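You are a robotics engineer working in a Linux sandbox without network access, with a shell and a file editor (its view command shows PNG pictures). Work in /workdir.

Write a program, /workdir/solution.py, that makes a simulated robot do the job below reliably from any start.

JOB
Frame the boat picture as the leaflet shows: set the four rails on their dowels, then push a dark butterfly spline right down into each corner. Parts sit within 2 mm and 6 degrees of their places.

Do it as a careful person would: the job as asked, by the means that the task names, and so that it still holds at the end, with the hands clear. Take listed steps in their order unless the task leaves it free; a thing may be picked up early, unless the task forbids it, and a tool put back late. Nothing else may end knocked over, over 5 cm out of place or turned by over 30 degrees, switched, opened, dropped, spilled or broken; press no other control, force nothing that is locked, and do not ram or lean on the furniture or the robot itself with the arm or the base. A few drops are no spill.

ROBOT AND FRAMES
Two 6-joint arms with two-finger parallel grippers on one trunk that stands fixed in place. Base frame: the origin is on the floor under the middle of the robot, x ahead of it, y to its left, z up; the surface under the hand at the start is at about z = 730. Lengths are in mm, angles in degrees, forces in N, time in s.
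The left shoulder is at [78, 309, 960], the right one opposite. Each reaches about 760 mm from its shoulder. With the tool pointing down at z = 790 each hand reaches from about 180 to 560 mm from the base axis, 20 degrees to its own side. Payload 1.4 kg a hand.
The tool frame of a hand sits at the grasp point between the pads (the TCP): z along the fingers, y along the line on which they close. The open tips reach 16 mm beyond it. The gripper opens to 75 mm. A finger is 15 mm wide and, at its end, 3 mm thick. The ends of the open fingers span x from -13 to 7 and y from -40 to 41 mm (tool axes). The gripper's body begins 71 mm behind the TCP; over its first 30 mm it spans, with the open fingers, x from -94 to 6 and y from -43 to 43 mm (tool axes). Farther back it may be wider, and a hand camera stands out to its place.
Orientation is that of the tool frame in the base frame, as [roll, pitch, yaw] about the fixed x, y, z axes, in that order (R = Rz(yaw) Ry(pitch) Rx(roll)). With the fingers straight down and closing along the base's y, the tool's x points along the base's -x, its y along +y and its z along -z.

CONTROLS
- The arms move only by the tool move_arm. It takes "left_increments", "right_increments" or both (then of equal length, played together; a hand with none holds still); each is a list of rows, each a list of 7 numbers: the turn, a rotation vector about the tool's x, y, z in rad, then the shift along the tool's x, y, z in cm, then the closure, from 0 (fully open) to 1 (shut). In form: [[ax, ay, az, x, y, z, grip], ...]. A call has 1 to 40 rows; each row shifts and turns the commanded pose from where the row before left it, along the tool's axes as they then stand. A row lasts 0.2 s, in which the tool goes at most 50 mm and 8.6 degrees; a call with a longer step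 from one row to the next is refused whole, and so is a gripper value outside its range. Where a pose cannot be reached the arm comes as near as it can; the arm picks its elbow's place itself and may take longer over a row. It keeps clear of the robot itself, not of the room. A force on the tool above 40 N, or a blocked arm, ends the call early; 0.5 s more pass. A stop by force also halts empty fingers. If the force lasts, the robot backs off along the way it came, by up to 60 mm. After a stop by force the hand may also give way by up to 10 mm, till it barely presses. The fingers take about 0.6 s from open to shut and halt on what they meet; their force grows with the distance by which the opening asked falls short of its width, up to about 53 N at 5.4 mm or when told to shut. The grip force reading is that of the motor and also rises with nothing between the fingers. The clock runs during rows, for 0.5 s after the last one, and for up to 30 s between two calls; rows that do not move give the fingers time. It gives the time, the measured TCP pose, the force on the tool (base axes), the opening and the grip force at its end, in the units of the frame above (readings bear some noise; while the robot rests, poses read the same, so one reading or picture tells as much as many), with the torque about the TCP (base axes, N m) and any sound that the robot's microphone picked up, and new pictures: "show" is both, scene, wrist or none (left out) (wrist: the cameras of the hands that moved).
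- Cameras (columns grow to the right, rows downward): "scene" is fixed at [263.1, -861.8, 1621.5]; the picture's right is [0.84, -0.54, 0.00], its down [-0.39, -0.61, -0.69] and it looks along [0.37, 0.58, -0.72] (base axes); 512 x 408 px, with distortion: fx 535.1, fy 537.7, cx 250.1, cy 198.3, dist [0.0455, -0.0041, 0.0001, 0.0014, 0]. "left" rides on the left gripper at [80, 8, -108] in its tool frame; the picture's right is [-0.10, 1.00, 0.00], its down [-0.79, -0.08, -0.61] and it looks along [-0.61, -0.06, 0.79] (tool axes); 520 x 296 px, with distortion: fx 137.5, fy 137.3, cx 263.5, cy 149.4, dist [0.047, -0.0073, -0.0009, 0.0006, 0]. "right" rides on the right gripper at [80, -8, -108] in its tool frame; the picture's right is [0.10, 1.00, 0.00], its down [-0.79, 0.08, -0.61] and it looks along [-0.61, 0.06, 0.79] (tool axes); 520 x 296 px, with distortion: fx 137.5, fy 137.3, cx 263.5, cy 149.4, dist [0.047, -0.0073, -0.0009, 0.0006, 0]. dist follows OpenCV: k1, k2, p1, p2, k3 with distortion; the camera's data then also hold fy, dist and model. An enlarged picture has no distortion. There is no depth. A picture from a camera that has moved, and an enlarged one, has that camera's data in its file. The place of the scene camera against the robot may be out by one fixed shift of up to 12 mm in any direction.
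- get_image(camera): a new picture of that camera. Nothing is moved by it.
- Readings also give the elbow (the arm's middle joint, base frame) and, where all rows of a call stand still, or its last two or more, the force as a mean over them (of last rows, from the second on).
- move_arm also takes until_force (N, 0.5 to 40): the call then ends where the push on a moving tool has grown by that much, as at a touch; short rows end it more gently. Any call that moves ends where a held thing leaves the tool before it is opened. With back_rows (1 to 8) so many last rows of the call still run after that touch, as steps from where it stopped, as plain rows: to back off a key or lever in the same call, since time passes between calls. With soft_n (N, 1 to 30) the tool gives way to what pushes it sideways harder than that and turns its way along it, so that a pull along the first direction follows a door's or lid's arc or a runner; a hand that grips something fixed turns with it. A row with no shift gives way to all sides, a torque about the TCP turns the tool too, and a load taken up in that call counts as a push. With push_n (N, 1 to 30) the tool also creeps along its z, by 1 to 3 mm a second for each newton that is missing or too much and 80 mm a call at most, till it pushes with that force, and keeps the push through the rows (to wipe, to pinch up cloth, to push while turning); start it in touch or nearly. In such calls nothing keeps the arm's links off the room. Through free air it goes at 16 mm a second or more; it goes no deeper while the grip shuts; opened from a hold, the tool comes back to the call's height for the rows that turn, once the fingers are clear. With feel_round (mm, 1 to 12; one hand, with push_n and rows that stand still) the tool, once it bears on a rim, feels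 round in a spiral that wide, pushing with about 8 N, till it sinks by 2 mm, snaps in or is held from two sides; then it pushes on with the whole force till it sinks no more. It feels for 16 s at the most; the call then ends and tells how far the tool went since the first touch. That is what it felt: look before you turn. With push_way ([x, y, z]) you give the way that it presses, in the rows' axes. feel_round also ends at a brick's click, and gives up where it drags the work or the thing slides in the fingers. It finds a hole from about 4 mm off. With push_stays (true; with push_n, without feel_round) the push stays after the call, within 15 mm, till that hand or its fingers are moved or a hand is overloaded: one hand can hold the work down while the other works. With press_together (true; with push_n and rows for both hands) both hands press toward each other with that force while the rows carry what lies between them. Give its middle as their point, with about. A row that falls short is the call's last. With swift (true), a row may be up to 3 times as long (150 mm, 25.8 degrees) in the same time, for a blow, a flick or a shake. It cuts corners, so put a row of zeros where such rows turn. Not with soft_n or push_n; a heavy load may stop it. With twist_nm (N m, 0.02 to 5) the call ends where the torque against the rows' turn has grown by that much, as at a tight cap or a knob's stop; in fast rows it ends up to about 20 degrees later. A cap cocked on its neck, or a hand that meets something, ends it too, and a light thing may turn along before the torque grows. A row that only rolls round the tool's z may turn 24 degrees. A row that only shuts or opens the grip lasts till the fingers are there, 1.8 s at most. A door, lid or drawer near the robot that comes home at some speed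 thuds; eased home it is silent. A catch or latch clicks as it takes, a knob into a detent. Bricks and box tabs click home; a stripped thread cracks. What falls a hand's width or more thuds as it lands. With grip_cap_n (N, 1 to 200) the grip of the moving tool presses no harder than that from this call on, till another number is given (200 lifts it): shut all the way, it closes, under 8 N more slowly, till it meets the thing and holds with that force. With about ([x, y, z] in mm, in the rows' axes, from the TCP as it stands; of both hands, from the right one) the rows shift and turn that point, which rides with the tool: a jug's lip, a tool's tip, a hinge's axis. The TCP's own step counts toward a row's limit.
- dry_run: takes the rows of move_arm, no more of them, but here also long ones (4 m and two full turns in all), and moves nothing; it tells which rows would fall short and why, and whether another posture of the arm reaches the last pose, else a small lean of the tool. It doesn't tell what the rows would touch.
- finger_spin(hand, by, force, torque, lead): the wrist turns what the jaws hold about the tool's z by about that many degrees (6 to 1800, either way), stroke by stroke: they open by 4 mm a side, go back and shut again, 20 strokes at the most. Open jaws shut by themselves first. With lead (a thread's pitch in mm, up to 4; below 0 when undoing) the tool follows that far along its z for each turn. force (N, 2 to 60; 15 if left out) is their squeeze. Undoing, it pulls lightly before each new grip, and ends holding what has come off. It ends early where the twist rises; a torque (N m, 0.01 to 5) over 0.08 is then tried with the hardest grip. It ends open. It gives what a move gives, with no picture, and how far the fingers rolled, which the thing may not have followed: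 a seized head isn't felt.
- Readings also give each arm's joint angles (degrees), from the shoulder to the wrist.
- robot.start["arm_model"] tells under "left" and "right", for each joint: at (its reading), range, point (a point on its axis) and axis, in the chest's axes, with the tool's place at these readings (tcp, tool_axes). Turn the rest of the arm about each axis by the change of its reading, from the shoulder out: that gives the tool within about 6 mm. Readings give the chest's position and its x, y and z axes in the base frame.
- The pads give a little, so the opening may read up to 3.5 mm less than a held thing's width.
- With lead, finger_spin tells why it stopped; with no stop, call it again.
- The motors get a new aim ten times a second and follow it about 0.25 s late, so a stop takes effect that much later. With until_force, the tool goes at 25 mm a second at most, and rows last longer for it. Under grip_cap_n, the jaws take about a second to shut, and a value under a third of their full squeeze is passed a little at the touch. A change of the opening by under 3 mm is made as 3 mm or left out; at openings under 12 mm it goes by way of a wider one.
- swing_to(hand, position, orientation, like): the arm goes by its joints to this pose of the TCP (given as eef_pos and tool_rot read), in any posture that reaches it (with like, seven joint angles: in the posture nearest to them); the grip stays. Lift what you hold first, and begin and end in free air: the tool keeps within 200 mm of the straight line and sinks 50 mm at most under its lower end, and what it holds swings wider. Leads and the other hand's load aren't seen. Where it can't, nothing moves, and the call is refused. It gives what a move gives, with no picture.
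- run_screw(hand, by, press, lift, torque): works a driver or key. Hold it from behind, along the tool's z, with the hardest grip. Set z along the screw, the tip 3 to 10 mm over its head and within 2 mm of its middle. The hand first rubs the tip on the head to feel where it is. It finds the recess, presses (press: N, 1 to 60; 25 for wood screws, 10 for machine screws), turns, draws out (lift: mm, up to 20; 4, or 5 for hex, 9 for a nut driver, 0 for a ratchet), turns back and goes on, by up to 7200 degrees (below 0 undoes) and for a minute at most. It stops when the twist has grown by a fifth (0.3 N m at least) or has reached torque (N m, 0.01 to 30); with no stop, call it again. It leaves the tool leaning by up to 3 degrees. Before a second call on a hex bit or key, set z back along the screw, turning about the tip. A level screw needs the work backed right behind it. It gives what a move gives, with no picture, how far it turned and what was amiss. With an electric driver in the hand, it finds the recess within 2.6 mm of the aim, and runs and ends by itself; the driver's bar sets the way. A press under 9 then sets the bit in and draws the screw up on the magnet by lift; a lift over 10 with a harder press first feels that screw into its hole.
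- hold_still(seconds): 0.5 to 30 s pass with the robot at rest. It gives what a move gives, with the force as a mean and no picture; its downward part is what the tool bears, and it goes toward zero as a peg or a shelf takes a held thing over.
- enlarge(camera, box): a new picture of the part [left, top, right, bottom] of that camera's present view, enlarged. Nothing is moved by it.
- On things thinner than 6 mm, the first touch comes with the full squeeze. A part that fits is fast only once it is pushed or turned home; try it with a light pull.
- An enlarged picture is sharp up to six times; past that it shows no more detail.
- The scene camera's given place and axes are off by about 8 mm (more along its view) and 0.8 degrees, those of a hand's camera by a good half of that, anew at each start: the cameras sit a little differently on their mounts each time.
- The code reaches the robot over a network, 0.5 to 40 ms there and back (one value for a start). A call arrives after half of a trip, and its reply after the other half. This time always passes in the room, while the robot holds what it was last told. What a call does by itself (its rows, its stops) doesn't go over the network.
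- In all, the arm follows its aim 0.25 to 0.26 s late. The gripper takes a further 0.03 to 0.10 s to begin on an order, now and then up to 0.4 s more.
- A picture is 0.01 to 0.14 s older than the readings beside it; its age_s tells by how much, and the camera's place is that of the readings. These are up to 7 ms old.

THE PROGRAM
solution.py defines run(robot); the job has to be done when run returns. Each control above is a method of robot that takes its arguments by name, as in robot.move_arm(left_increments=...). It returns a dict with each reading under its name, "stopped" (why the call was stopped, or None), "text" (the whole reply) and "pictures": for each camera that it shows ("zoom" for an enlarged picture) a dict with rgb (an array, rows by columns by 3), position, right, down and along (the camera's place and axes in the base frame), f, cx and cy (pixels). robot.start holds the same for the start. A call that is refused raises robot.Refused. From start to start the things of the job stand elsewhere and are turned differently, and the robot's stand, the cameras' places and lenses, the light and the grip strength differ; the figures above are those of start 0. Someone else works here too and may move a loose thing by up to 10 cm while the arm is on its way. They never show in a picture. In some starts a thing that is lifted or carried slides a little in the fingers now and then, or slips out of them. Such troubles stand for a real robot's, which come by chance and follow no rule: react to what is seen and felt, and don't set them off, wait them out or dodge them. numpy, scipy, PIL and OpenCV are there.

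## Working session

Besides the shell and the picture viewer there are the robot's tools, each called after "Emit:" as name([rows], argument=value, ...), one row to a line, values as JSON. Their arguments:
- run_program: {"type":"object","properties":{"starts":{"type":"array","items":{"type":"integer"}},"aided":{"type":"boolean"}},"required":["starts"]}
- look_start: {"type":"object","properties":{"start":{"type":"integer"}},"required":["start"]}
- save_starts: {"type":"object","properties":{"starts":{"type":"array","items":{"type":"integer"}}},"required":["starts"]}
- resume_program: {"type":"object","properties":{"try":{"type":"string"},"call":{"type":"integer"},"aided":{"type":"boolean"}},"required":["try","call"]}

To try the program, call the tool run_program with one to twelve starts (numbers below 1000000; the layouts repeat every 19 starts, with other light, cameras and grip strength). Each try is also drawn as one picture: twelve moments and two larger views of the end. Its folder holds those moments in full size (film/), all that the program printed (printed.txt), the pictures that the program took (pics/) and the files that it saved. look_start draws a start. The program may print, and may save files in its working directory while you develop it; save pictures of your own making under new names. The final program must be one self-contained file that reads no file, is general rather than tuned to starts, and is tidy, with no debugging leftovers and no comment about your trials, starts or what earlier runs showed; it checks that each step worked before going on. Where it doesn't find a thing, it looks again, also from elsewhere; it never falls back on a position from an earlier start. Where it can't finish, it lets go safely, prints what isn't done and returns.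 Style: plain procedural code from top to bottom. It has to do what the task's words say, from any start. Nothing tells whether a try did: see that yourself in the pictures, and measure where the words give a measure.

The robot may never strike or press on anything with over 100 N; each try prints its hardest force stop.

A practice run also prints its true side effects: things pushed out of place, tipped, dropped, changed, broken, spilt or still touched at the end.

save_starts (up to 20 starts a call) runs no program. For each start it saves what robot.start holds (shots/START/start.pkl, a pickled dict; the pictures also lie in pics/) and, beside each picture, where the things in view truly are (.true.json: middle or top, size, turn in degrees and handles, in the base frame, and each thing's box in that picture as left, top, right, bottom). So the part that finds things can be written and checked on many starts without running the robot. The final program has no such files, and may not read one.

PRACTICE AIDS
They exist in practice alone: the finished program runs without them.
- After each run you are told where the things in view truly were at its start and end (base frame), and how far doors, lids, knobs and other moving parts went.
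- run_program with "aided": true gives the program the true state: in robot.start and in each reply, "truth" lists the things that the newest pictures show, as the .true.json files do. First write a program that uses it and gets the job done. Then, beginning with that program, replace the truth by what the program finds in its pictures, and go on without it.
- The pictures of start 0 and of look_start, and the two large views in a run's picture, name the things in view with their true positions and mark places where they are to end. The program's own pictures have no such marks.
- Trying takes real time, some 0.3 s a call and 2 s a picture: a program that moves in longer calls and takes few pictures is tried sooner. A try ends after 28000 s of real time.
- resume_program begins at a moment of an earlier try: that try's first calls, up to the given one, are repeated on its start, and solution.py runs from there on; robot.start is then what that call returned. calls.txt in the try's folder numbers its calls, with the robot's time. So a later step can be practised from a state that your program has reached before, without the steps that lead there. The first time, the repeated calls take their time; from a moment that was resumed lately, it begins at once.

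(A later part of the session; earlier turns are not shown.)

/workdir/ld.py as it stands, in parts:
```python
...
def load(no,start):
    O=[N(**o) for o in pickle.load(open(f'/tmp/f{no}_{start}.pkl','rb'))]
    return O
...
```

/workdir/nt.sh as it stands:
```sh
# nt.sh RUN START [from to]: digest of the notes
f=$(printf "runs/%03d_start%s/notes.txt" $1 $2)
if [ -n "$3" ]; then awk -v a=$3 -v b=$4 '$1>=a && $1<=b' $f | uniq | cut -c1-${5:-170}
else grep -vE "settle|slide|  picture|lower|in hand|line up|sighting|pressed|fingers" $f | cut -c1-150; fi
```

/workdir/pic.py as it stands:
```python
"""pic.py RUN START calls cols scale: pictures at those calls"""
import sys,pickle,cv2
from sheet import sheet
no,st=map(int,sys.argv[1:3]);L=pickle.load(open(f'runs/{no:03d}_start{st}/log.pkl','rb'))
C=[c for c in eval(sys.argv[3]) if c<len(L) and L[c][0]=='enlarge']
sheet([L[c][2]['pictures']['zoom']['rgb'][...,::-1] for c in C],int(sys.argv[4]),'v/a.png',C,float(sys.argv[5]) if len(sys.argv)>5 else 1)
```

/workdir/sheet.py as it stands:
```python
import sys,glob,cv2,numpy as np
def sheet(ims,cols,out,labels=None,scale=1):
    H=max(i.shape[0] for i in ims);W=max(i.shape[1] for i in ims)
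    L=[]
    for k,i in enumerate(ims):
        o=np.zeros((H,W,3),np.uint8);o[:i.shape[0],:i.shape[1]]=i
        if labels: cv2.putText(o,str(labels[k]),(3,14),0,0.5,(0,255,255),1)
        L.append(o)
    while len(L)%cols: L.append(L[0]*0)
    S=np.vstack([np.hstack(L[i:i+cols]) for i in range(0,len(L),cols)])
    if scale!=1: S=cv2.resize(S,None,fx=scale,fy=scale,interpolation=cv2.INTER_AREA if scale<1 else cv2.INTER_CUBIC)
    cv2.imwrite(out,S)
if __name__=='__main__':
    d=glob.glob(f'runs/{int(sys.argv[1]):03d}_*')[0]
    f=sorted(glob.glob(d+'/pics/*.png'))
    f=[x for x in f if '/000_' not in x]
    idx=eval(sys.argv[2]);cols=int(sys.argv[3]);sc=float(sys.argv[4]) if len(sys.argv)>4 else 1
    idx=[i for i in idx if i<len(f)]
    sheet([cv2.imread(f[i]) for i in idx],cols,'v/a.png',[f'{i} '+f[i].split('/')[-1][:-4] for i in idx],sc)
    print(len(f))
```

View /workdir/v/a.png

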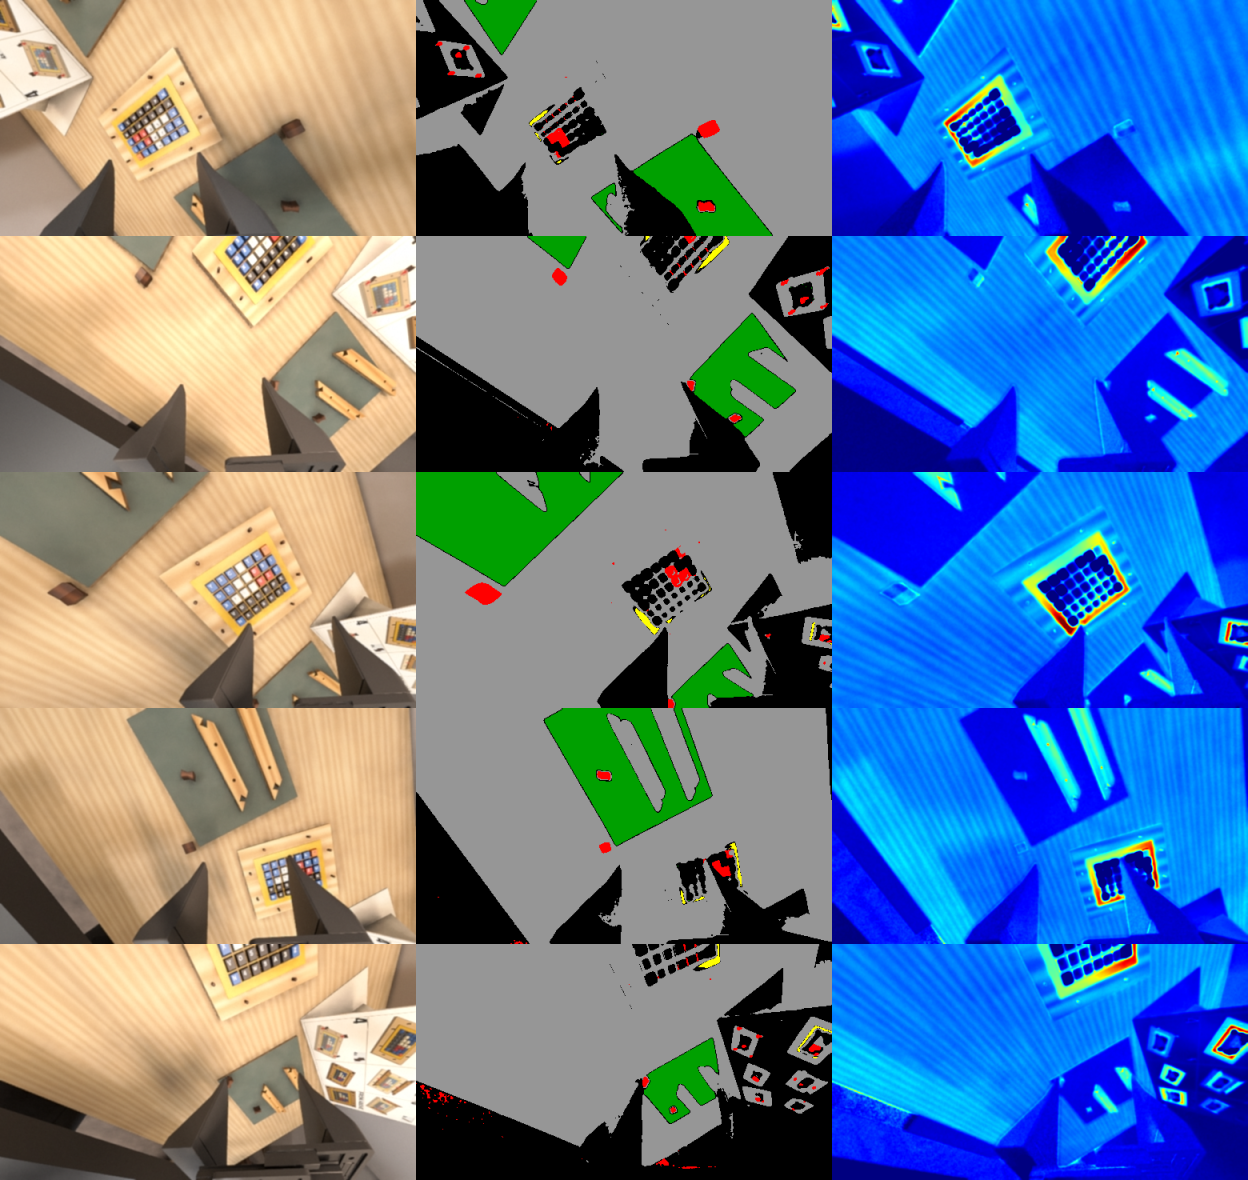

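```bash
cd /workdir; sh nt.sh 18 14 | head -120
```

```text
83   refit spline [0.9, 192, [473.8, 337.9, 752.1], [-0.7, -4.2, 5.1, 1.0, -0.7, 139.8]]
85   refit spline [1.0, 163, [443.0, 252.4, 752.3], [2.2, 0.1, 5.3, 0.4, 0.0, 81.9]]
88   refit spline [0.99, 143, [424.1, -180.6, 751.5], [-0.2, 0.5, 4.5, 1.1, -1.9, 97.0]]
90   refit spline [0.94, 202, [447.0, -278.2, 751.8], [-1.2, 2.5, 4.8, 0.7, 0.2, 175.4]]
90 survey [['spline', 447.0, -278.0, 752.0, 0.94], ['spline', 424.0, -181.0, 752.0, 0.99], ['short', 525.0, -248.0, 746.0, 0.98], ['long', 626.0, -294
90 tow left 12 16.43 254.8 [-256.4, -90.9, 0.0] [-52.0, 77.0, 4.2] 0 [386.9, 37.83, 57.1, 3.41]
102   shut 5.4 6 [-0.5, 0.4, -2.1] [3.3, -1.4, -0.1]
115 tow left 0 4.44 134.8 [-140.6, -97.0, 0.0] [-52.0, 77.0, 4.2] 0 [384.34, 9.72, 69.49, -3.0]
122 tow left 0 8.18 175.56 [-87.9, -126.6, 0.0] [-52.0, 77.0, 4.2] 0 [381.4, 7.53, 75.81, 0.13]
129   shut 5.4 6 [0.9, 0.3, 0.5] [-2.0, 2.4, 4.5]
144 tow left 0 -5.25 28.64 [-17.4, -34.9, 0.0] [-52.0, 77.0, 4.2] 0 [360.7, 1.39, 88.08, -8.37]
153   shut 5.4 6 [-0.3, -1.0, 0.5] [-3.5, 3.8, 2.7]
183   refit long [1.0, 299, [658.9, 380.6, 745.7], [-1.3, -2.0, 1.5, -0.8, 0.1, 0.4]]
183 rake [658.9, 380.6, 745.7] 27.0 51.27 [-1.0, -0.1, -0.0] 0
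187   refit long [0.96, 293, [658.4, 383.4, 746.0], [2.7, 0.0, 0.4, -0.2, -0.2, 0.0]]
204   refit long [0.85, 221, [610.4, 370.8, 745.0], [0.4, -1.3, 2.9, -8.7, 0.4, 0.1]]
204 pick left long [610.4, 370.8, 745.0] 15.0 44.0 [-2.4, 2.1, -14.7, 0.4, 15.7, -179.3]
208   refit long [0.77, 272, [610.3, 371.1, 745.7], [-0.4, -0.0, 0.7, 1.0, 0.3, 0.1]]
213   shut 27.4 28.0 [2.0, -0.3, 0.0] [-6.6, -1.1, 1.2]
221 set down [320.0, 400.0, 738.3] 5.47
231   refit long [0.71, 229, [318.1, 402.6, 736.1], [-3.0, 0.2, -1.0, -0.6, 0.7, 0.1]]
234   refit long [0.82, 276, [319.4, 401.1, 737.2], [-1.2, 0.9, 0.1, 0.8, 0.3, -0.1]]
234 pick left long [319.4, 401.1, 737.2] 0.0 44.0 [2.4, -0.0, -12.7, -0.0, 0.4, 0.0]
238   refit long [0.74, 205, [318.6, 402.8, 735.4], [-1.8, -0.2, -1.8, -1.2, 0.3, 0.3]]
244   shut 27.0 28.0 [1.8, 0.3, 0.3] [-0.2, 0.1, 1.7]
247 put in long 0
284 inspect long 0 0.83 228 [0.15, -0.0, 0.07] [0.0, -0.1, 0.0, -0.6, 0.0, -0.0] 27.22
288   refit long [0.94, 356, [625.7, -296.9, 745.6], [2.1, -1.4, 0.5, -2.5, 1.0, 0.1]]
288 pick right long [625.7, -296.9, 745.6] 10.4 44.0 [-11.8, -0.0, -11.1, -0.0, 15.7, 0.0]
292   refit long [0.99, 256, [625.4, -293.8, 745.4], [-2.8, 1.3, -0.1, 0.3, 0.0, 0.2]]
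299   shut 27.0 28.0 [1.4, -0.3, 0.6] [-2.4, -0.2, 0.3]
307 set down [360.0, -425.0, 737.7] 2.7
317   refit long [0.99, 317, [362.1, -424.8, 738.4], [-0.1, -1.1, 0.2, 0.8, 0.7, 0.3]]
317 pick right long [362.1, -424.8, 738.4] 2.0 44.0 [3.5, -0.0, -13.2, -0.0, -7.5, -0.0]
321   refit long [0.98, 266, [361.9, -427.2, 737.0], [-2.4, 0.3, -1.4, 1.4, 0.2, -0.4]]
327   shut 27.0 28.0 [1.0, -0.5, -0.3] [-3.3, 1.0, 1.6]
330 put in long 1
391 put in long 1
419 put in long 1
477 inspect long 1 0.95 252 [0.29, -0.84, -0.26] [-0.2, -0.0, -0.5, 0.3, 0.3, -0.0] 32.9
481   refit short [1.0, 232, [545.9, 350.8, 745.7], [-1.0, -0.1, 0.5, 2.3, 0.4, 0.2]]
481 pick left short [545.9, 350.8, 745.7] 0.0 44.0 [-2.4, -0.0, -12.7, 0.0, 0.0, -0.1]
485   refit short [0.98, 243, [546.7, 352.0, 745.3], [1.2, -0.8, -0.4, 0.3, -0.0, 0.1]]
492   shut 27.0 28.0 [0.1, -0.3, -0.7] [0.3, 0.3, 0.2]
495 put in short 1
517 put in short 1
536 put in short 1
558 put in short 1
580 put in short 1
599 put in short 1
618 put in short 1
645 set down [546.7, 352.2, 748.3] None
655   refit short [1.0, 232, [545.4, 349.0, 746.5], [-3.0, 0.5, -1.8, 0.1, -2.2, -0.3]]
655 pick left short [545.4, 349.0, 746.5] 0.0 44.0 [-2.4, 0.0, -12.7, -0.0, 0.0, 0.0]
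659   refit short [0.99, 246, [545.6, 352.0, 745.2], [3.0, -0.1, -1.3, 0.3, 0.0, 0.4]]
665   shut 27.0 28.0 [-0.7, -0.1, -1.0] [7.4, 1.2, 0.1]
668 put in short 1
693 put in short 1
762   refit short [0.98, 299, [375.2, 100.3, 758.6], [-0.4, -0.5, 0.1, 7.0, 0.8, 0.1]]
762 pick left short [375.2, 100.3, 758.6] 0.0 44.0 [-3.7, -0.0, -12.4, -0.0, 0.0, -0.0]
766   refit short [0.98, 265, [377.5, 99.6, 758.8], [2.3, -0.6, 0.4, -0.2, -0.0, 0.1]]
773   shut 27.0 28.0 [0.3, -0.5, -0.1] [-1.8, 1.7, 3.0]
776 put in short 1
855   refit short [1.0, 246, [375.2, 100.6, 758.9], [0.3, -0.4, 1.8, -8.3, -0.5, 0.3]]
855 pick left short [375.2, 100.6, 758.9] 0.0 44.0 [-3.8, -0.0, -12.4, 0.0, 0.0, 0.0]
859   refit short [0.99, 265, [377.9, 99.9, 758.7], [2.8, -0.6, 0.0, -0.0, -0.6, -0.1]]
863   shut 27.0 28.0 [0.1, -0.2, 0.5] [-1.5, 0.7, 3.3]
866 put in short 1
913   refit short [0.99, 366, [375.4, 101.1, 758.8], [0.2, 1.3, -0.0, 8.4, 0.3, 0.2]]
913 pick left short [375.4, 101.1, 758.8] 0.0 44.0 [-3.7, -0.0, -12.4, -0.0, 0.0, -0.0]
917   refit short [0.99, 265, [377.6, 99.4, 758.7], [2.2, -1.6, 0.2, -0.2, -0.2, -0.0]]
925   shut 27.0 28.0 [-0.6, 0.2, -1.3] [1.8, -0.9, 0.5]
928 put in short 1
1004   refit short [0.99, 302, [375.5, 99.5, 759.0], [0.9, 0.4, 1.0, 2.9, -0.4, 0.2]]
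1004 pick left short [375.5, 99.5, 759.0] 0.0 44.0 [-3.6, 0.0, -12.4, -0.0, 0.0, -0.1]
1008   refit short [0.99, 268, [378.1, 99.4, 758.9], [2.6, -0.0, 0.1, -0.2, 0.0, 0.2]]
1015   shut 27.0 28.0 [0.0, -0.8, -0.1] [0.3, 1.4, 3.1]
1018 put in short 1
1066   refit short [0.99, 302, [375.3, 100.2, 758.6], [0.7, 0.4, 1.6, -4.9, -0.3, 0.3]]
1066 pick left short [375.3, 100.2, 758.6] 0.0 44.0 [-3.7, -0.0, -12.4, -0.0, 0.0, -0.0]
1070   refit short [1.0, 266, [378.0, 99.6, 758.8], [2.8, -0.5, 0.5, -0.3, -0.0, 0.2]]
1077   shut 27.0 28.0 [0.1, -0.4, -0.2] [-2.6, 2.1, 2.1]
1080 put in short 1
1127   refit short [0.99, 300, [375.5, 99.9, 759.0], [0.7, 0.4, 1.2, 1.6, -0.6, 0.2]]
1127 pick left short [375.5, 99.9, 759.0] 0.0 44.0 [-3.6, 0.0, -12.4, -0.0, -0.0, -0.1]
1131   refit short [0.99, 266, [378.0, 99.7, 758.9], [2.5, -0.1, 0.2, -0.3, 0.0, 0.1]]
1137   shut 27.0 28.0 [0.4, -0.1, 0.0] [-4.7, 2.2, 3.5]
1140 put in short 1
1216   refit short [1.0, 254, [375.0, 100.3, 759.0], [0.2, 1.2, 1.1, 7.3, 0.7, 0.3]]
1216 pick left short [375.0, 100.3, 759.0] 0.0 44.0 [-3.8, -0.0, -12.4, -0.0, 0.0, -0.1]
1220   refit short [0.99, 260, [378.5, 100.6, 759.0], [3.5, 0.6, 0.4, -0.1, -0.6, 0.1]]
1226   shut 27.0 28.0 [1.4, 0.2, 0.6] [-1.8, -1.0, 2.0]
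1229 put in short 1
1281   refit short [1.0, 252, [374.9, 100.0, 758.8], [0.3, 0.7, 1.1, 7.1, 0.2, 0.2]]
1281 pick left short [374.9, 100.0, 758.8] 0.0 44.0 [-3.8, -0.0, -12.4, 0.0, 0.0, 0.0]
1285   refit short [0.98, 261, [378.2, 100.3, 758.8], [3.2, 0.5, 0.3, -0.1, -0.6, 0.0]]
1292   shut 27.0 28.0 [1.2, 0.2, -0.2] [-5.1, 2.2, 4.0]
1295 put in short 1
1369   refit short [0.96, 352, [375.2, 99.4, 759.3], [1.5, 0.0, 1.1, 0.8, 0.0, 0.2]]
1369 pick left short [375.2, 99.4, 759.3] 0.0 44.0 [-3.7, 0.0, -12.4, -0.0, 0.0, -0.0]
1373   refit short [0.99, 265, [378.0, 99.4, 758.8], [2.8, 0.2, -0.2, -0.2, -0.3, 0.3]]
1378   shut 27.0 28.0 [0.3, 0.2, 0.3] [4.5, -2.4, 3.3]
1381 put in short 1
1400 put in short 1
1419 put in short 1
1470   refit short [0.99, 298, [375.2, 100.4, 758.9], [-0.0, -0.9, 2.0, -1.7, 0.1, -0.0]]
1470 pick left short [375.2, 100.4, 758.9] 0.0 44.0 [-3.7, -0.0, -12.4, 0.0, 0.0, 0.0]
1474   refit short [0.98, 263, [377.4, 99.2, 759.1], [2.3, -1.0, 0.4, -0.3, -0.1, 0.1]]
1480   shut 27.0 28.0 [0.2, -0.0, -0.2] [-5.7, 2.8, 2.0]
1483 put in short 1
1547 inspect short 1 0.98 406 [0.6, 4.57, 10.53] [0.9, -0.4, 7.5, -0.3, 5.2, -0.3] 39.86
1563   refit short [0.83, 303, [375.4, 100.0, 759.0], [-2.2, 2.7, -0.0, -0.8, 0.1, 0.2]]
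1563 pick left short [375.4, 100.0, 759.0] 0.0 44.0 [-3.7, -0.0, -12.4, -0.0, 0.0, -0.0]
1567   refit short [0.98, 262, [378.1, 99.6, 758.8], [2.7, -0.3, 0.1, -0.2, -0.1, 0.2]]
1573   shut 27.0 28.0 [-0.7, -1.2, -0.5] [-4.8, 2.4, 0.7]
1576 put in short 1
1642   refit short [1.0, 260, [374.8, 100.3, 758.7], [0.1, -0.9, 1.6, -0.3, -0.5, -0.3]]
1642 pick left short [374.8, 100.3, 758.7] 0.0 44.0 [-3.7, -0.0, -12.4, -0.0, 0.0, -0.1]
1646   refit short [0.98, 259, [378.1, 99.8, 758.8], [3.3, -0.4, 0.4, -0.2, -0.6, 0.1]]
1654   shut 27.0 28.0 [1.6, 0.7, -0.4] [-5.0, 2.1, 1.9]
```

View /workdir/runs/018_start14/film.png

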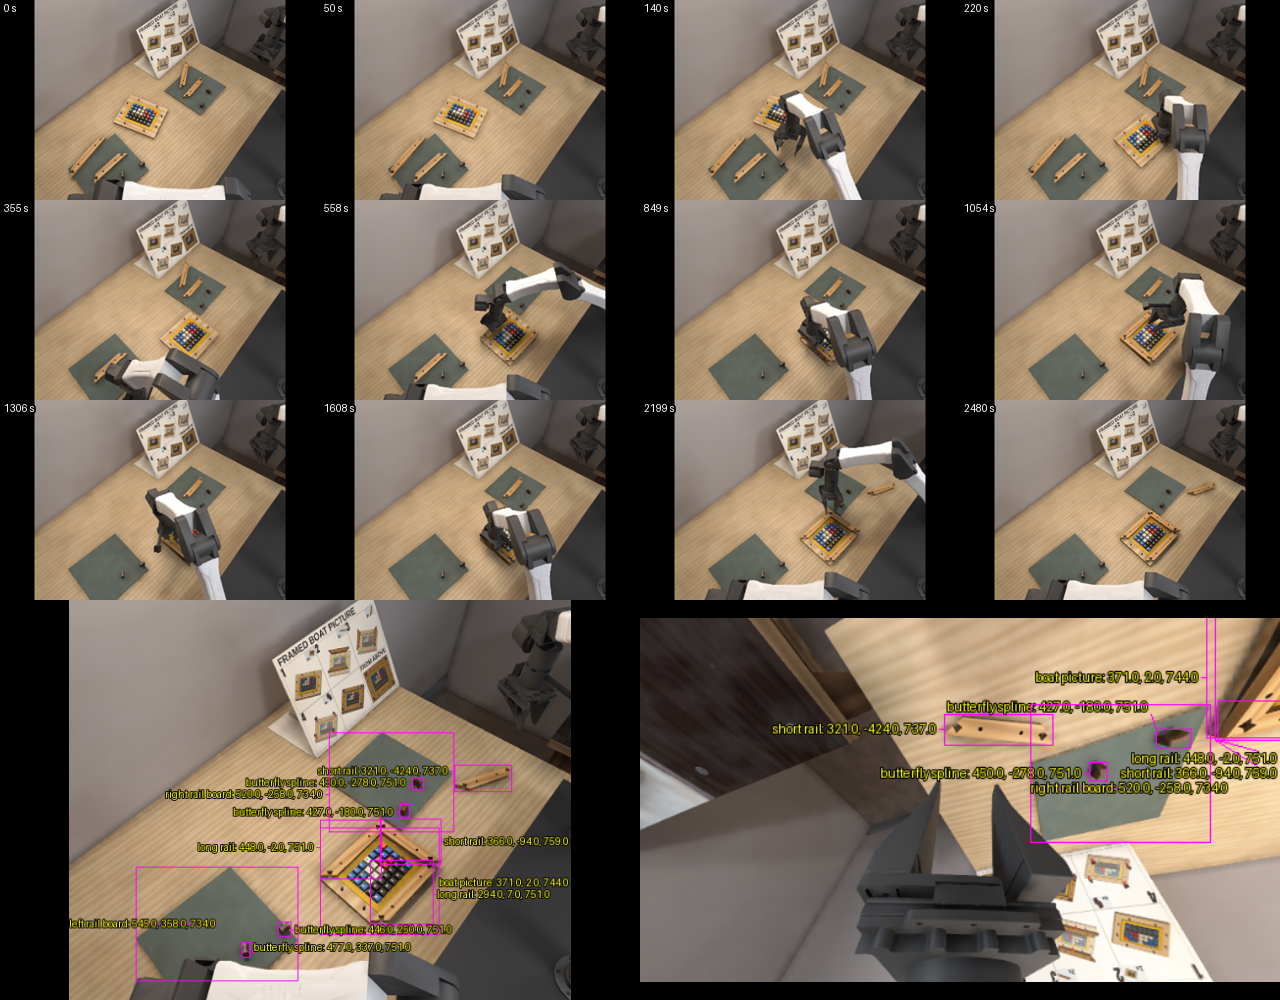

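```bash
cd /workdir; sh nt.sh 18 14 470 560 | grep -v "picture\|in hand" ; echo; sh nt.sh 18 14 690 765 | grep -v "in hand"
```

```text
470    lower [0.1, 0.1, 11.3, 0.2, 0.0, 0.3] [-0.5, 1.3, -3.2] [-2.3, -2.3, 1.6]
471    lower [0.0, -0.1, 7.6, 0.3, 0.1, 0.3] [-0.3, 1.2, -2.8] [1.6, 0.6, 1.0]
472    lower [-0.1, -0.1, 0.2, 0.3, 0.1, 0.3] [-0.3, 1.0, -3.5] [-1.3, -0.4, 3.8]
477 inspect long 1 0.95 252 [0.29, -0.84, -0.26] [-0.2, -0.0, -0.5, 0.3, 0.3, -0.0] 32.9
481   refit short [1.0, 232, [545.9, 350.8, 745.7], [-1.0, -0.1, 0.5, 2.3, 0.4, 0.2]]
481 pick left short [545.9, 350.8, 745.7] 0.0 44.0 [-2.4, -0.0, -12.7, 0.0, 0.0, -0.1]
485   refit short [0.98, 243, [546.7, 352.0, 745.3], [1.2, -0.8, -0.4, 0.3, -0.0, 0.1]]
485       settle [-3.1, 1.2, 27.7] 0.98 [-0.8, -1.2, 25.4] [0.9, 0.2, 0.5]
486       settle [-1.0, 0.3, 1.6] 0.23 [1.5, -1.5, -0.4] [-8.7, -1.1, 1.5]
487       settle [-0.3, 0.4, 0.2] 0.24 [2.1, -1.6, -1.3] [-8.0, -1.3, 1.5]
487       settle [-0.3, 0.4, 17.2] 0.24 [2.1, -1.6, 15.7] [-8.0, -1.3, 1.5]
488       settle [0.2, -0.1, 1.0] 0.38 [2.6, -1.7, 0.4] [-8.4, -1.6, 2.0]
489       settle [1.0, -0.6, 0.9] 0.26 [2.5, -1.7, -0.2] [1.0, 0.7, 1.0]
490       settle [-2.2, -1.4, -2.8] 0.46 [1.9, -1.3, -0.7] [8.1, 1.9, -2.4]
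491       settle [-0.8, 0.4, -1.3] 0.24 [3.0, -0.6, 0.9] [0.6, 0.5, -2.6]
492   shut 27.0 28.0 [0.1, -0.3, -0.7] [0.3, 0.3, 0.2]
495 put in short 1
502    line up 2.1 32.18 [-1.1, 1.6, 32.2, -0.2, -0.1, 0.4]
505    line up 2.26 25.18 [-1.2, 1.9, 25.3, -0.1, 0.1, 0.0]
508    line up 1.45 22.86 [-0.7, 1.2, 22.9, -0.1, 0.1, -0.1]
511    line up 0.5 21.61 [-0.2, 0.4, 21.6, -0.2, 0.0, -0.2]
514    line up 0.6 20.11 [0.5, 0.1, 20.1, -0.1, -0.1, -0.3]
515    lower [0.2, -0.1, 13.8, -0.0, 0.0, -0.4] [1.3, 0.1, -5.7] [1.1, 0.2, 9.8]
516    lower [0.1, -0.2, 12.8, 0.1, 0.1, -0.4] [1.4, 0.2, -10.5] [-1.4, 1.9, 17.6]
517 put in short 1
524    line up 0.69 34.25 [-0.5, 0.4, 34.3, -0.1, -0.1, -0.2]
527    line up 1.13 25.72 [-0.9, 0.5, 25.8, 0.1, 0.2, -0.1]
530    line up 0.67 22.74 [-0.5, 0.3, 22.9, 0.1, 0.2, -0.2]
533    line up 0.48 20.75 [0.4, -0.2, 20.8, -0.2, -0.1, -0.0]
534    lower [0.6, -0.6, 14.1, -0.1, 0.0, -0.0] [0.6, -0.8, -4.4] [-0.6, 1.0, 4.6]
535    lower [0.2, -0.3, 12.6, 0.1, 0.3, -0.0] [1.0, -1.0, -8.9] [-2.9, 1.0, 16.1]
536 put in short 1
543    line up 0.78 32.9 [-0.7, 0.2, 33.0, 0.1, 0.2, 0.1]
546    line up 0.73 26.42 [0.5, -0.4, 26.5, 0.1, 0.1, 0.2]
549    line up 1.04 24.53 [0.9, -0.5, 24.6, -0.0, 0.1, 0.1]
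552    line up 0.9 21.11 [0.8, -0.4, 21.1, -0.1, 0.1, 0.1]
555    line up 0.24 19.68 [-0.1, -0.0, 19.7, 0.0, 0.0, 0.2]
556    lower [-2.0, 0.1, 13.0, 0.0, 0.2, 0.1] [1.7, 0.5, -4.8] [1.9, -0.2, 12.9]
557    lower [-2.3, 0.1, 12.0, -0.1, 0.1, 0.0] [2.0, 0.5, -8.8] [2.4, 0.3, 14.6]
558 put in short 1

690     picture 0.82 112 [-0.3, 0.5, -0.4, -0.0, -0.2, -0.2]
690    line up 0.5 18.15 [0.5, 0.2, 18.2, -0.1, 0.1, 0.0]
691    lower [-1.2, 1.1, 12.6, 0.1, 0.3, 0.0] [1.9, 0.9, -4.6] [-1.9, 1.5, 10.8]
692    lower [-0.9, 1.0, 11.8, 0.1, 0.6, -0.1] [1.6, 1.1, -8.4] [2.2, -0.7, 15.1]
693 put in short 1
695     picture 0.87 617 [0.1, 0.5, 1.6, 0.2, 0.0, -0.1]
700     picture 0.84 139 [-0.2, -1.0, -1.8, -0.0, -0.2, 0.3]
700    line up 0.22 32.92 [0.1, 0.0, 33.1, -0.2, 0.3, -0.4]
703     picture 0.85 129 [-0.2, 0.5, -0.6, 0.0, -0.1, -0.1]
703    line up 0.26 26.67 [0.2, 0.1, 26.8, -0.3, 0.2, -0.4]
706     picture 0.9 122 [0.1, -0.2, -0.1, -0.0, -0.2, 0.0]
706    line up 0.9 22.44 [-0.9, 0.1, 22.5, -0.3, 0.1, 0.1]
709     picture 0.9 123 [0.0, 0.1, -0.3, -0.1, -0.2, -0.1]
709    line up 0.81 21.01 [-0.8, 0.1, 21.1, -0.3, 0.1, 0.2]
712     picture 0.85 116 [0.1, 0.6, -0.3, -0.0, -0.2, 0.0]
712    line up 3.55 18.97 [3.3, -1.3, 19.1, 0.3, -0.3, -0.0]
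715     picture 0.74 100 [-0.0, -0.7, 0.8, -0.0, -0.2, -0.1]
715     picture 0.74 100 [-0.0, -0.7, 0.7, -0.0, -0.2, -0.1]
715    line up 2.46 14.96 [-2.0, 1.2, 15.1, 0.6, 0.2, 0.2]
719     picture 0.82 122 [0.1, 0.2, -0.7, -0.0, -0.2, 0.2]
719    line up 0.72 26.13 [-0.5, 0.5, 26.3, 0.4, -0.2, -0.0]
722     picture 0.85 124 [0.9, -0.7, -0.7, 0.0, -0.1, 0.1]
722    line up 1.38 24.72 [-1.0, 0.9, 24.8, 0.3, 0.1, -0.1]
725     picture 0.85 120 [0.2, -0.3, -0.3, 0.0, -0.1, 0.1]
725    line up 0.19 22.43 [0.2, -0.1, 22.5, 0.1, -0.1, -0.1]
728     picture 0.87 124 [-0.2, 0.0, 0.0, 0.0, -0.1, -0.0]
728    line up 0.06 21.51 [-0.0, 0.0, 21.6, 0.1, -0.1, -0.0]
731     picture 0.85 120 [0.0, -0.0, -0.5, 0.0, -0.1, -0.0]
731    line up 0.31 19.9 [0.3, -0.1, 20.0, 0.1, -0.1, -0.0]
732    lower [-0.6, -0.5, 12.4, -0.1, 0.2, -0.0] [0.8, -0.1, -4.0] [1.2, -0.2, 6.2]
733    lower [-0.4, -1.1, 8.4, -0.1, 0.1, -0.1] [0.7, 0.5, -4.4] [1.6, -0.3, 6.6]
734    lower [-1.1, -0.5, 5.6, -0.1, 0.4, -0.0] [1.3, -0.0, -10.5] [1.1, 0.0, 23.0]
737     picture 0.8 737 [-0.7, 2.0, 2.1, 0.2, 0.1, -0.4]
739     picture 0.43 122 [0.1, 0.0, 1.7, -0.1, -0.1, -0.0]
739     picture 0.44 125 [0.1, -0.1, 1.3, -0.2, -0.1, -0.0]
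741     picture 0.78 618 [-0.9, -1.2, -0.5, 0.1, 0.0, -0.1]
743     picture 0.59 269 [-0.1, 0.0, -0.3, 0.2, -0.2, -0.0]
743     picture 0.59 270 [-0.1, 0.0, -0.3, 0.2, -0.2, -0.0]
745     picture 0.78 650 [0.4, -0.2, 0.2, 0.1, 0.0, 0.1]
747     picture 0.62 286 [-0.3, -0.2, -0.4, 0.0, -0.2, -0.0]
747     picture 0.62 284 [-0.3, -0.2, -0.4, 0.0, -0.2, -0.0]
749     picture 0.73 565 [1.2, 1.6, 0.0, 0.4, 0.1, 0.3]
751     picture 0.84 758 [2.1, 2.0, -0.3, 0.1, 0.0, 0.2]
751     picture 0.84 757 [-0.9, -1.7, 0.6, 0.1, 0.0, -1.3]
753     picture 0.64 379 [-0.1, 0.1, 0.4, -0.1, 0.5, 0.0]
753     picture 0.62 368 [-0.0, 0.1, 0.4, -0.1, 0.3, -0.0]
755     picture 0.8 621 [-2.2, -0.8, 0.8, 0.1, 0.3, 0.1]
757     picture 0.56 287 [0.0, -0.0, -0.3, 0.0, 0.0, 0.1]
762   refit short [0.98, 299, [375.2, 100.3, 758.6], [-0.4, -0.5, 0.1, 7.0, 0.8, 0.1]]
762 pick left short [375.2, 100.3, 758.6] 0.0 44.0 [-3.7, -0.0, -12.4, -0.0, 0.0, -0.0]
```

```bash
cd /workdir; python pic.py 18 14 "[283,284,476,477,509,510,761,762,765,766,1546,1547]" 3 0.82
```

```text
(no output)
```

View /workdir/v/a.png

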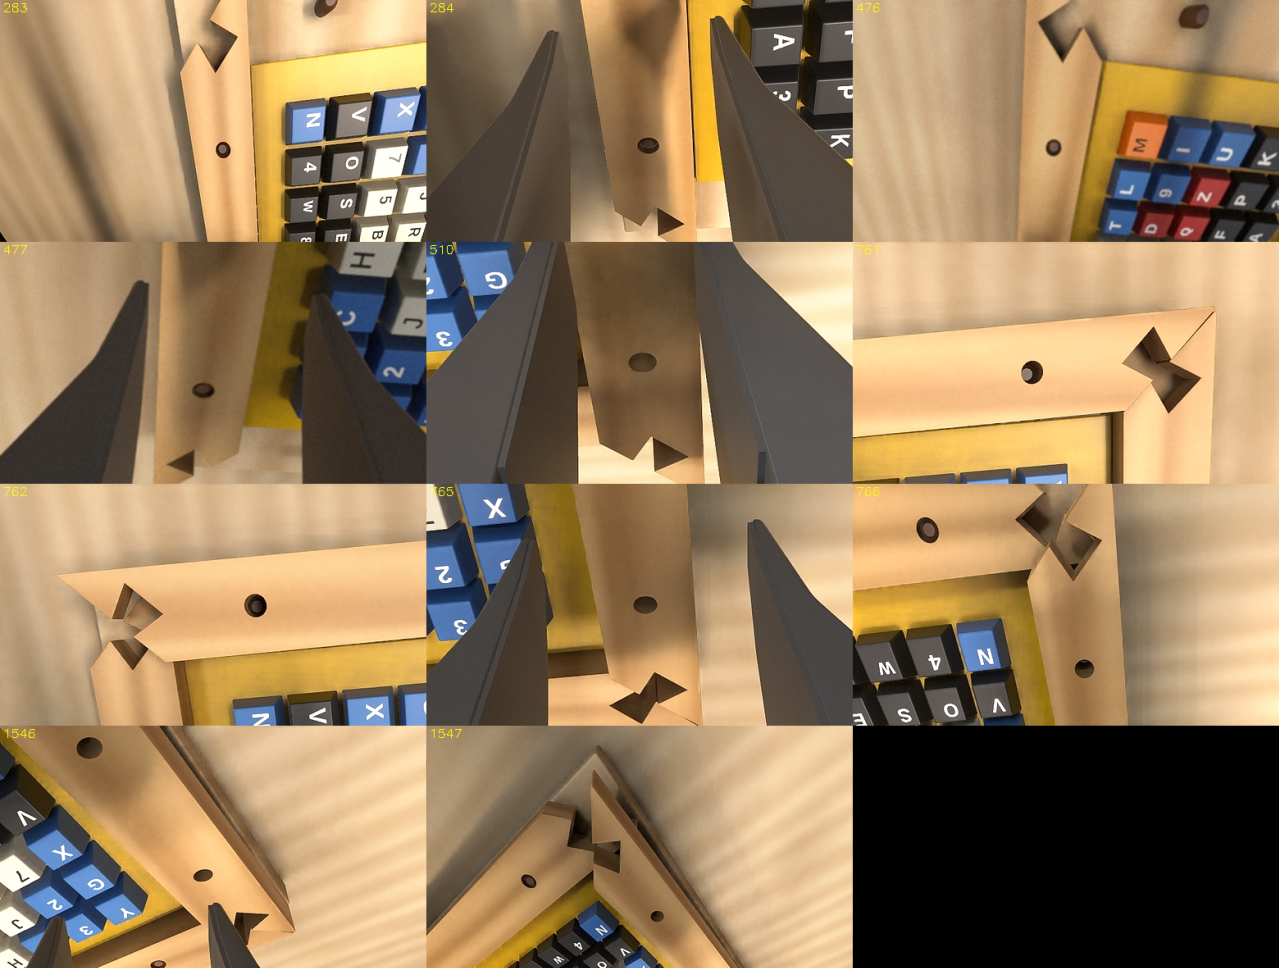

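```bash
cd /workdir; cat > m1.py <<'E'
import glob,re,sys
# attempts to lower short rails: outcome against the last line-up reading
for d in sorted(glob.glob('runs/01[5-9]_*')+glob.glob('runs/02*')):
    L=open(d+'/notes.txt').read().split('\n');kind=None;last=None;low=[];out=[]
    def flush():
        global low
        if low and kind in sys.argv[1:]: out.append(f"{kind[0]}{idx}:{'OK' if low[-1][2]<4 else 'x%.0f'%low[-1][2]}({last[0]:+.1f},{last[1]:+.1f},{last[5]:+.1f})")
        low=[]
    for l in L:
        if 'put in' in l: flush();kind,idx=l.split()[-2:]
        elif 'line up' in l: last=eval(l[l.index('['):])
        elif ' lower ' in l: low.append(eval(l[l.index('['):l.index(']')+1]))
    flush()
    print(d[5:],' '.join(out))
E
python m1.py short; echo; python m1.py long; echo; python m1.py spline
```

```text
015_start35 s0:OK(-0.6,+0.2,-0.1) s1:OK(-0.3,-0.4,-0.3)
015_start39 
015_start40 s1:x12(-0.5,-0.2,-0.1) s1:OK(-0.3,-0.7,+0.0) s0:OK(+0.1,+0.2,+0.4)
015_start41 s1:x9(+0.0,-0.1,+0.1) s1:x14(-0.5,+0.4,-0.1) s1:x13(-0.0,-0.3,-0.1) s1:x12(-0.0,+0.7,+0.1) s1:OK(-0.5,+0.5,+0.1) s0:x11(-0.5,-0.1,+0.1) s0:OK(-0.4,+0.1,+0.1)
015_start45 
015_start49 s1:OK(-0.2,-0.9,-0.2) s0:x13(-0.2,-0.6,-0.1) s0:x14(+0.3,+0.5,+0.0) s0:OK(+0.5,-0.2,+0.1)

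015_start35 l1:OK(+0.1,-0.2,-0.0) l0:OK(+0.5,-0.1,-0.2)
015_start39 l0:OK(-0.2,-0.2,+0.2) l1:OK(-0.0,+0.6,+0.2)
015_start40 l0:OK(-0.1,-0.1,+0.3) l1:x12(-0.3,-0.3,-0.1) l1:OK(-0.2,-0.4,+0.1)
015_start41 l0:OK(-0.1,-0.4,-0.2) l1:OK(+0.0,+0.1,+0.2)
015_start45 l0:OK(-0.3,-0.5,-0.1)
015_start49 l0:OK(-0.7,+0.4,-0.3) l1:OK(+0.3,+0.1,+0.1)

015_start35 s1:OK(-0.6,-0.1,+0.1) s3:OK(+0.7,-0.4,+0.2) s0:OK(-0.4,+0.5,-0.1) s2:OK(+0.6,+0.4,-0.1)
015_start39 
015_start40 s0:x4(-0.3,-0.5,-0.2) s1:x12(-0.1,-0.3,+0.2) s1:OK(+0.7,+0.2,-0.3) s2:x4(+0.2,-0.3,-0.0) s3:OK(+0.1,+0.5,+0.1)
015_start41 s0:x4(-0.5,+0.0,-0.3) s1:x4(-0.4,-0.4,+0.0) s3:OK(-0.0,+0.1,+0.0) s2:x12(-0.1,-0.4,+0.1) s2:OK(-0.3,-0.5,+0.0)
015_start45 
015_start49 s0:OK(+0.1,+0.4,+0.2) s3:OK(+0.1,+0.0,-0.2) s2:x5(-0.1,-0.5,-0.1)Traceback (most recent call last):
  File "/workdir/m1.py", line 4, in <module>
    L=open(d+'/notes.txt').read().split('\n');kind=None;last=None;low=[];out=[]
      ~~~~^^^^^^^^^^^^^^^^
FileNotFoundError: [Errno 2] No such file or directory: 'runs/016_start45/notes.txt'
Traceback (most recent call last):
  File "/workdir/m1.py", line 4, in <module>
    L=open(d+'/notes.txt').read().split('\n');kind=None;last=None;low=[];out=[]
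      ~~~~^^^^^^^^^^^^^^^^
FileNotFoundError: [Errno 2] No such file or directory: 'runs/016_start45/notes.txt'
Traceback (most recent call last):
  File "/workdir/m1.py", line 4, in <module>
    L=open(d+'/notes.txt').read().split('\n');kind=None;last=None;low=[];out=[]
      ~~~~^^^^^^^^^^^^^^^^
FileNotFoundError: [Errno 2] No such file or directory: 'runs/016_start45/notes.txt'
```

```bash
cd /workdir; cat > m2.py <<'E'
import pickle,cv2,numpy as np
from sheet import sheet
L=pickle.load(open('runs/018_start14/log.pkl','rb'))
g=lambda c:L[c][2]['pictures']['zoom']['rgb'][...,::-1]
ims=[cv2.resize(g(761)[70:250,280:470],None,fx=3.3,fy=3.3,interpolation=cv2.INTER_CUBIC),cv2.resize(g(762)[90:270,50:240],None,fx=3.3,fy=3.3,interpolation=cv2.INTER_CUBIC),
cv2.resize(g(766)[0:180,130:320],None,fx=3.3,fy=3.3,interpolation=cv2.INTER_CUBIC),cv2.resize(g(1547)[20:200,110:300],None,fx=3.3,fy=3.3,interpolation=cv2.INTER_CUBIC)]
sheet(ims,2,'v/a.png',None,1)
E
python m2.py
```

```text
(no output)
```

View /workdir/v/a.png

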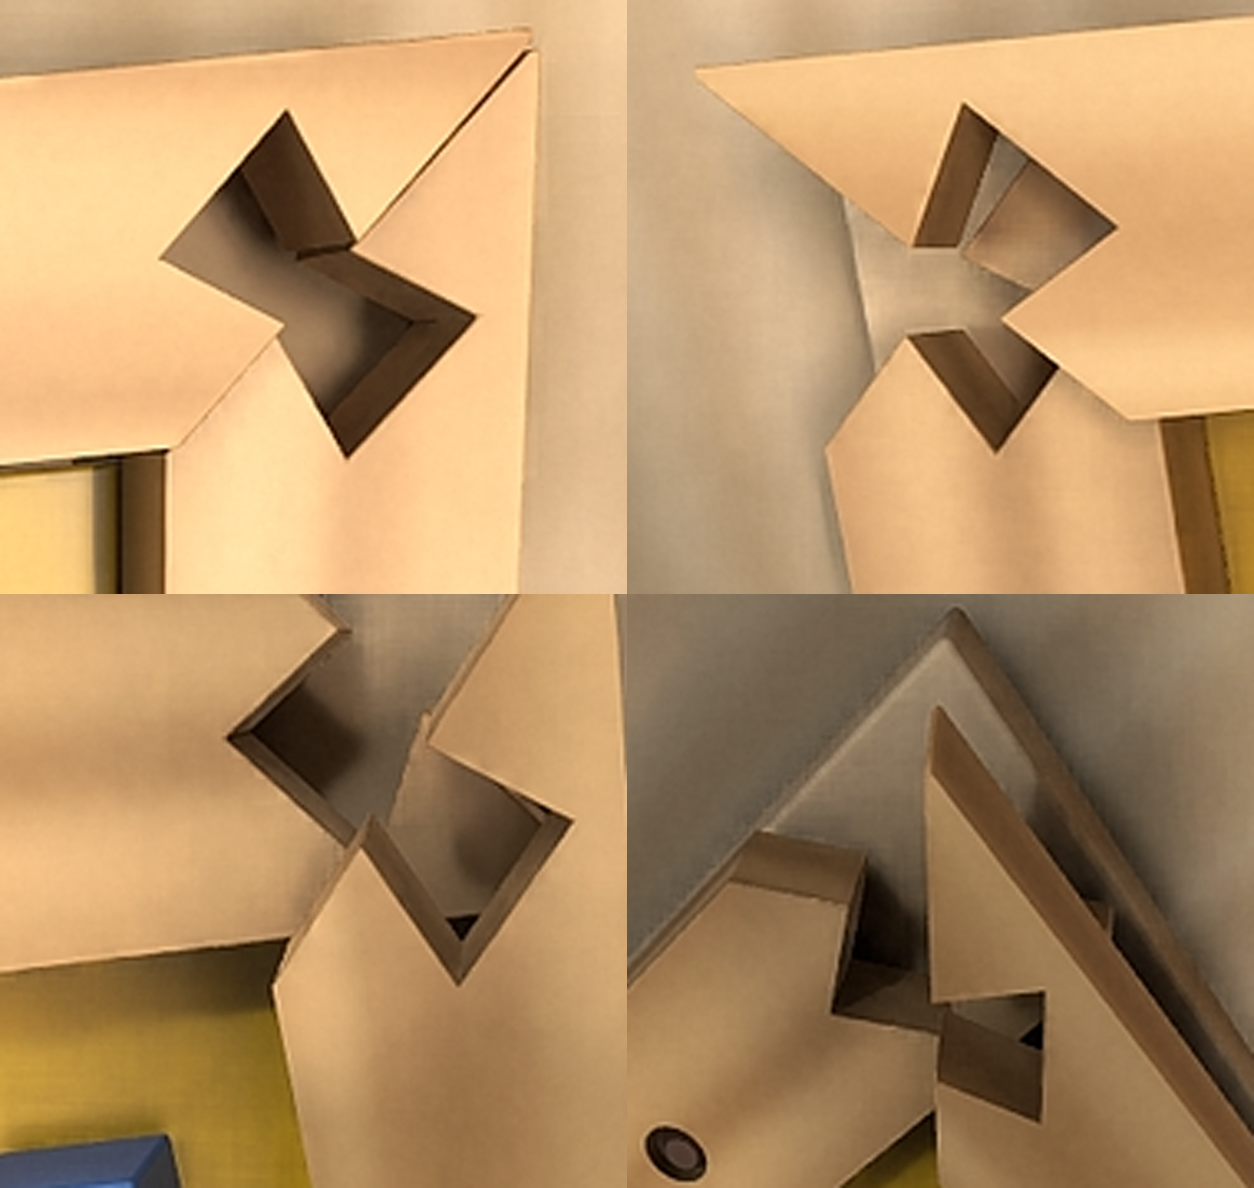

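```bash
cd /workdir; sh nt.sh 18 68 | head -90
```

```text
85   refit spline [1.0, 163, [464.3, 464.7, 752.3], [0.5, -1.6, 5.3, 1.0, 0.5, 62.6]]
87   refit spline [0.98, 130, [444.3, 297.1, 752.2], [1.4, -3.0, 5.2, 0.0, 0.6, 14.5]]
90   refit spline [1.0, 86, [414.5, -70.8, 740.3], [2.8, -0.3, -6.7, 117.9, -19.9, 116.6]]
92   refit spline [0.99, 196, [463.8, -226.1, 751.1], [-0.4, 3.1, 4.1, 0.8, -0.1, 162.8]]
92 survey [['spline', 464.0, -226.0, 751.0, 0.99], ['spline', 414.0, -71.0, 740.0, 1.0], ['short', 533.0, -261.0, 745.0, 0.99], ['long', 617.0, -240.0
92 tow left 18 31.18 250.95 [-266.3, -39.4, 0.0] [-52.0, 77.0, 4.2] 1 [386.33, 73.62, 49.55, 12.91]
94   refit spline [1.0, 90, [415.3, -70.7, 740.2], [-0.1, -0.4, 0.7, -0.2, 0.0, 1.0]]
94 pick right spline [415.3, -70.7, 740.2] 19.75 29.0 [14.3, 0.0, 7.4, -0.0, -129.0, 0.0]
97   refit spline [0.92, 202, [415.9, -70.8, 741.0], [0.8, -0.0, 0.6, -0.1, -0.3, -0.4]]
104   shut 11.4 13.0 [1.3, 0.0, 0.7] [-3.1, -2.6, 4.0]
110 set down [380.0, -375.0, 744.1] 14.74
119 tow left 18 26.18 250.95 [-266.3, -39.4, 0.0] [-52.0, 77.0, 4.2] 0 [386.33, 73.62, 49.55, 12.91]
132   shut 5.3 6 [-0.8, 0.2, -2.5] [2.9, -1.2, -0.2]
153 tow left 0 18.81 190.51 [-155.5, -10.7, 0.0] [-52.0, 77.0, 4.2] 0 [385.63, 80.59, 46.42, 12.72]
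160   shut 5.3 6 [-0.5, 0.5, -0.2] [2.0, 0.5, 3.6]
175 tow left 0 8.4 15.76 [2.5, -39.2, 0.0] [-96.0, -33.0, 4.2] 0 [386.93, 48.02, 52.1, 5.81]
184   shut 5.5 6 [-0.1, 1.1, -1.2] [-5.9, 4.3, 2.0]
193 tow left 0 9.98 7.94 [-8.3, 8.8, 0.0] [-52.0, 77.0, 4.2] 0 [385.69, 56.99, 46.67, 7.55]
202   shut 5.3 6 [-0.9, -0.2, -0.3] [-4.3, 3.9, 2.3]
233   refit long [0.98, 345, [672.1, 416.4, 743.6], [-1.6, -0.3, 3.4, 0.3, -0.5, 0.4]]
233 rake [672.1, 416.4, 743.6] 27.0 41.98 [-0.9, -0.3, -0.0] 0
237   refit long [1.0, 226, [670.7, 420.9, 743.5], [4.6, -0.7, -0.4, 5.3, -0.8, 0.7]]
254 tow left 0 8.65 11.36 [-11.9, -2.9, 0.0] [-52.0, 77.0, 4.2] 0 [386.4, 50.24, 49.94, 7.19]
263   shut 5.1 6 [-0.6, 0.8, 0.5] [1.5, -2.3, 2.3]
276   refit long [0.88, 505, [676.8, 420.4, 742.7], [-5.3, 1.4, -4.9, 2.9, 1.7, -0.6]]
276 pick left long [676.8, 420.4, 742.7] 17.0 44.0 [52.5, -0.0, -12.2, -0.0, -36.0, 0.0]
280   refit long [0.96, 339, [675.7, 424.0, 745.3], [2.6, -2.9, 2.5, 0.7, -0.3, 0.2]]
287   shut 27.0 28.0 [0.6, -1.4, -1.1] [5.6, 2.9, 1.0]
295 set down [340.0, 425.0, 737.2] 0.82
306   refit long [0.98, 333, [340.2, 425.4, 738.3], [1.7, 0.0, 0.9, 1.5, -0.4, -0.3]]
306 pick left long [340.2, 425.4, 738.3] 0.0 44.0 [-2.6, -0.0, -12.7, -0.0, 0.0, -0.0]
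310   refit long [0.96, 263, [340.5, 425.6, 736.6], [-0.2, 0.3, -1.7, -0.2, -0.1, 0.2]]
316   shut 27.0 28.0 [-0.5, 0.4, 0.2] [0.9, 1.0, 4.1]
317 STOPPED stopped in row 8 (left hand): the held thing left the tool; the commanded pose is now the measured one
317 HALTED []
319 LOST [340.9, 427.6, 799.7]
361 survey [['spline', 464.0, -226.0, 751.0, 0.99], ['short', 533.0, -261.0, 745.0, 0.99], ['spline', 444.0, 297.0, 752.0, 0.98], ['short', 536.0, 385
365   refit long [0.83, 268, [617.1, -241.6, 744.4], [-1.9, -0.7, 2.3, -0.9, -0.0, 0.0]]
365 pick right long [617.1, -241.6, 744.4] 12.5 44.0 [6.6, 0.5, -13.3, 2.9, -32.3, -0.8]
369   refit long [0.99, 311, [616.9, -239.2, 744.3], [-2.3, -0.7, -0.1, -0.2, 0.4, 0.0]]
375   shut 27.0 28.0 [1.1, 0.8, 0.4] [0.6, -0.9, 1.8]
383 set down [280.0, -375.0, 738.4] 5.67
394   refit long [1.0, 317, [279.3, -375.9, 738.0], [-0.1, 0.7, -1.1, 0.9, -0.2, 0.0]]
394 pick right long [279.3, -375.9, 738.0] 2.0 44.0 [-3.7, -0.0, -13.2, -0.0, -0.0, -0.1]
398   refit long [0.96, 287, [280.9, -373.5, 736.9], [2.8, -0.7, -1.1, -0.0, -0.3, 0.2]]
403   shut 27.0 28.0 [-0.3, 1.1, 0.5] [2.4, -1.5, 5.1]
406 put in long 0
433 inspect long 0 0.97 279 [0.19, -0.21, -0.07] [0.1, -0.0, -0.1, -0.6, -0.1, 0.0] 34.65
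470 survey [['spline', 464.0, -226.0, 751.0, 0.99], ['short', 533.0, -261.0, 745.0, 0.99], ['spline', 444.0, 297.0, 752.0, 0.98], ['short', 536.0, 385
508 survey [['spline', 464.0, -226.0, 751.0, 0.99], ['short', 533.0, -261.0, 745.0, 0.99], ['spline', 444.0, 297.0, 752.0, 0.98], ['short', 536.0, 385
546 survey [['spline', 464.0, -226.0, 751.0, 0.99], ['short', 533.0, -261.0, 745.0, 0.99], ['spline', 444.0, 297.0, 752.0, 0.98], ['short', 536.0, 385
584 survey [['spline', 464.0, -226.0, 751.0, 0.99], ['spline', 444.0, 297.0, 752.0, 0.98], ['short', 536.0, 385.0, 746.0, 0.99], ['spline', 464.0, 465
622 survey [['spline', 464.0, -226.0, 751.0, 0.99], ['spline', 444.0, 297.0, 752.0, 0.98], ['short', 536.0, 385.0, 746.0, 0.99], ['spline', 464.0, 465
660 survey [['spline', 464.0, -226.0, 751.0, 0.99], ['spline', 444.0, 297.0, 752.0, 0.98], ['short', 536.0, 385.0, 746.0, 0.99], ['spline', 464.0, 465
```

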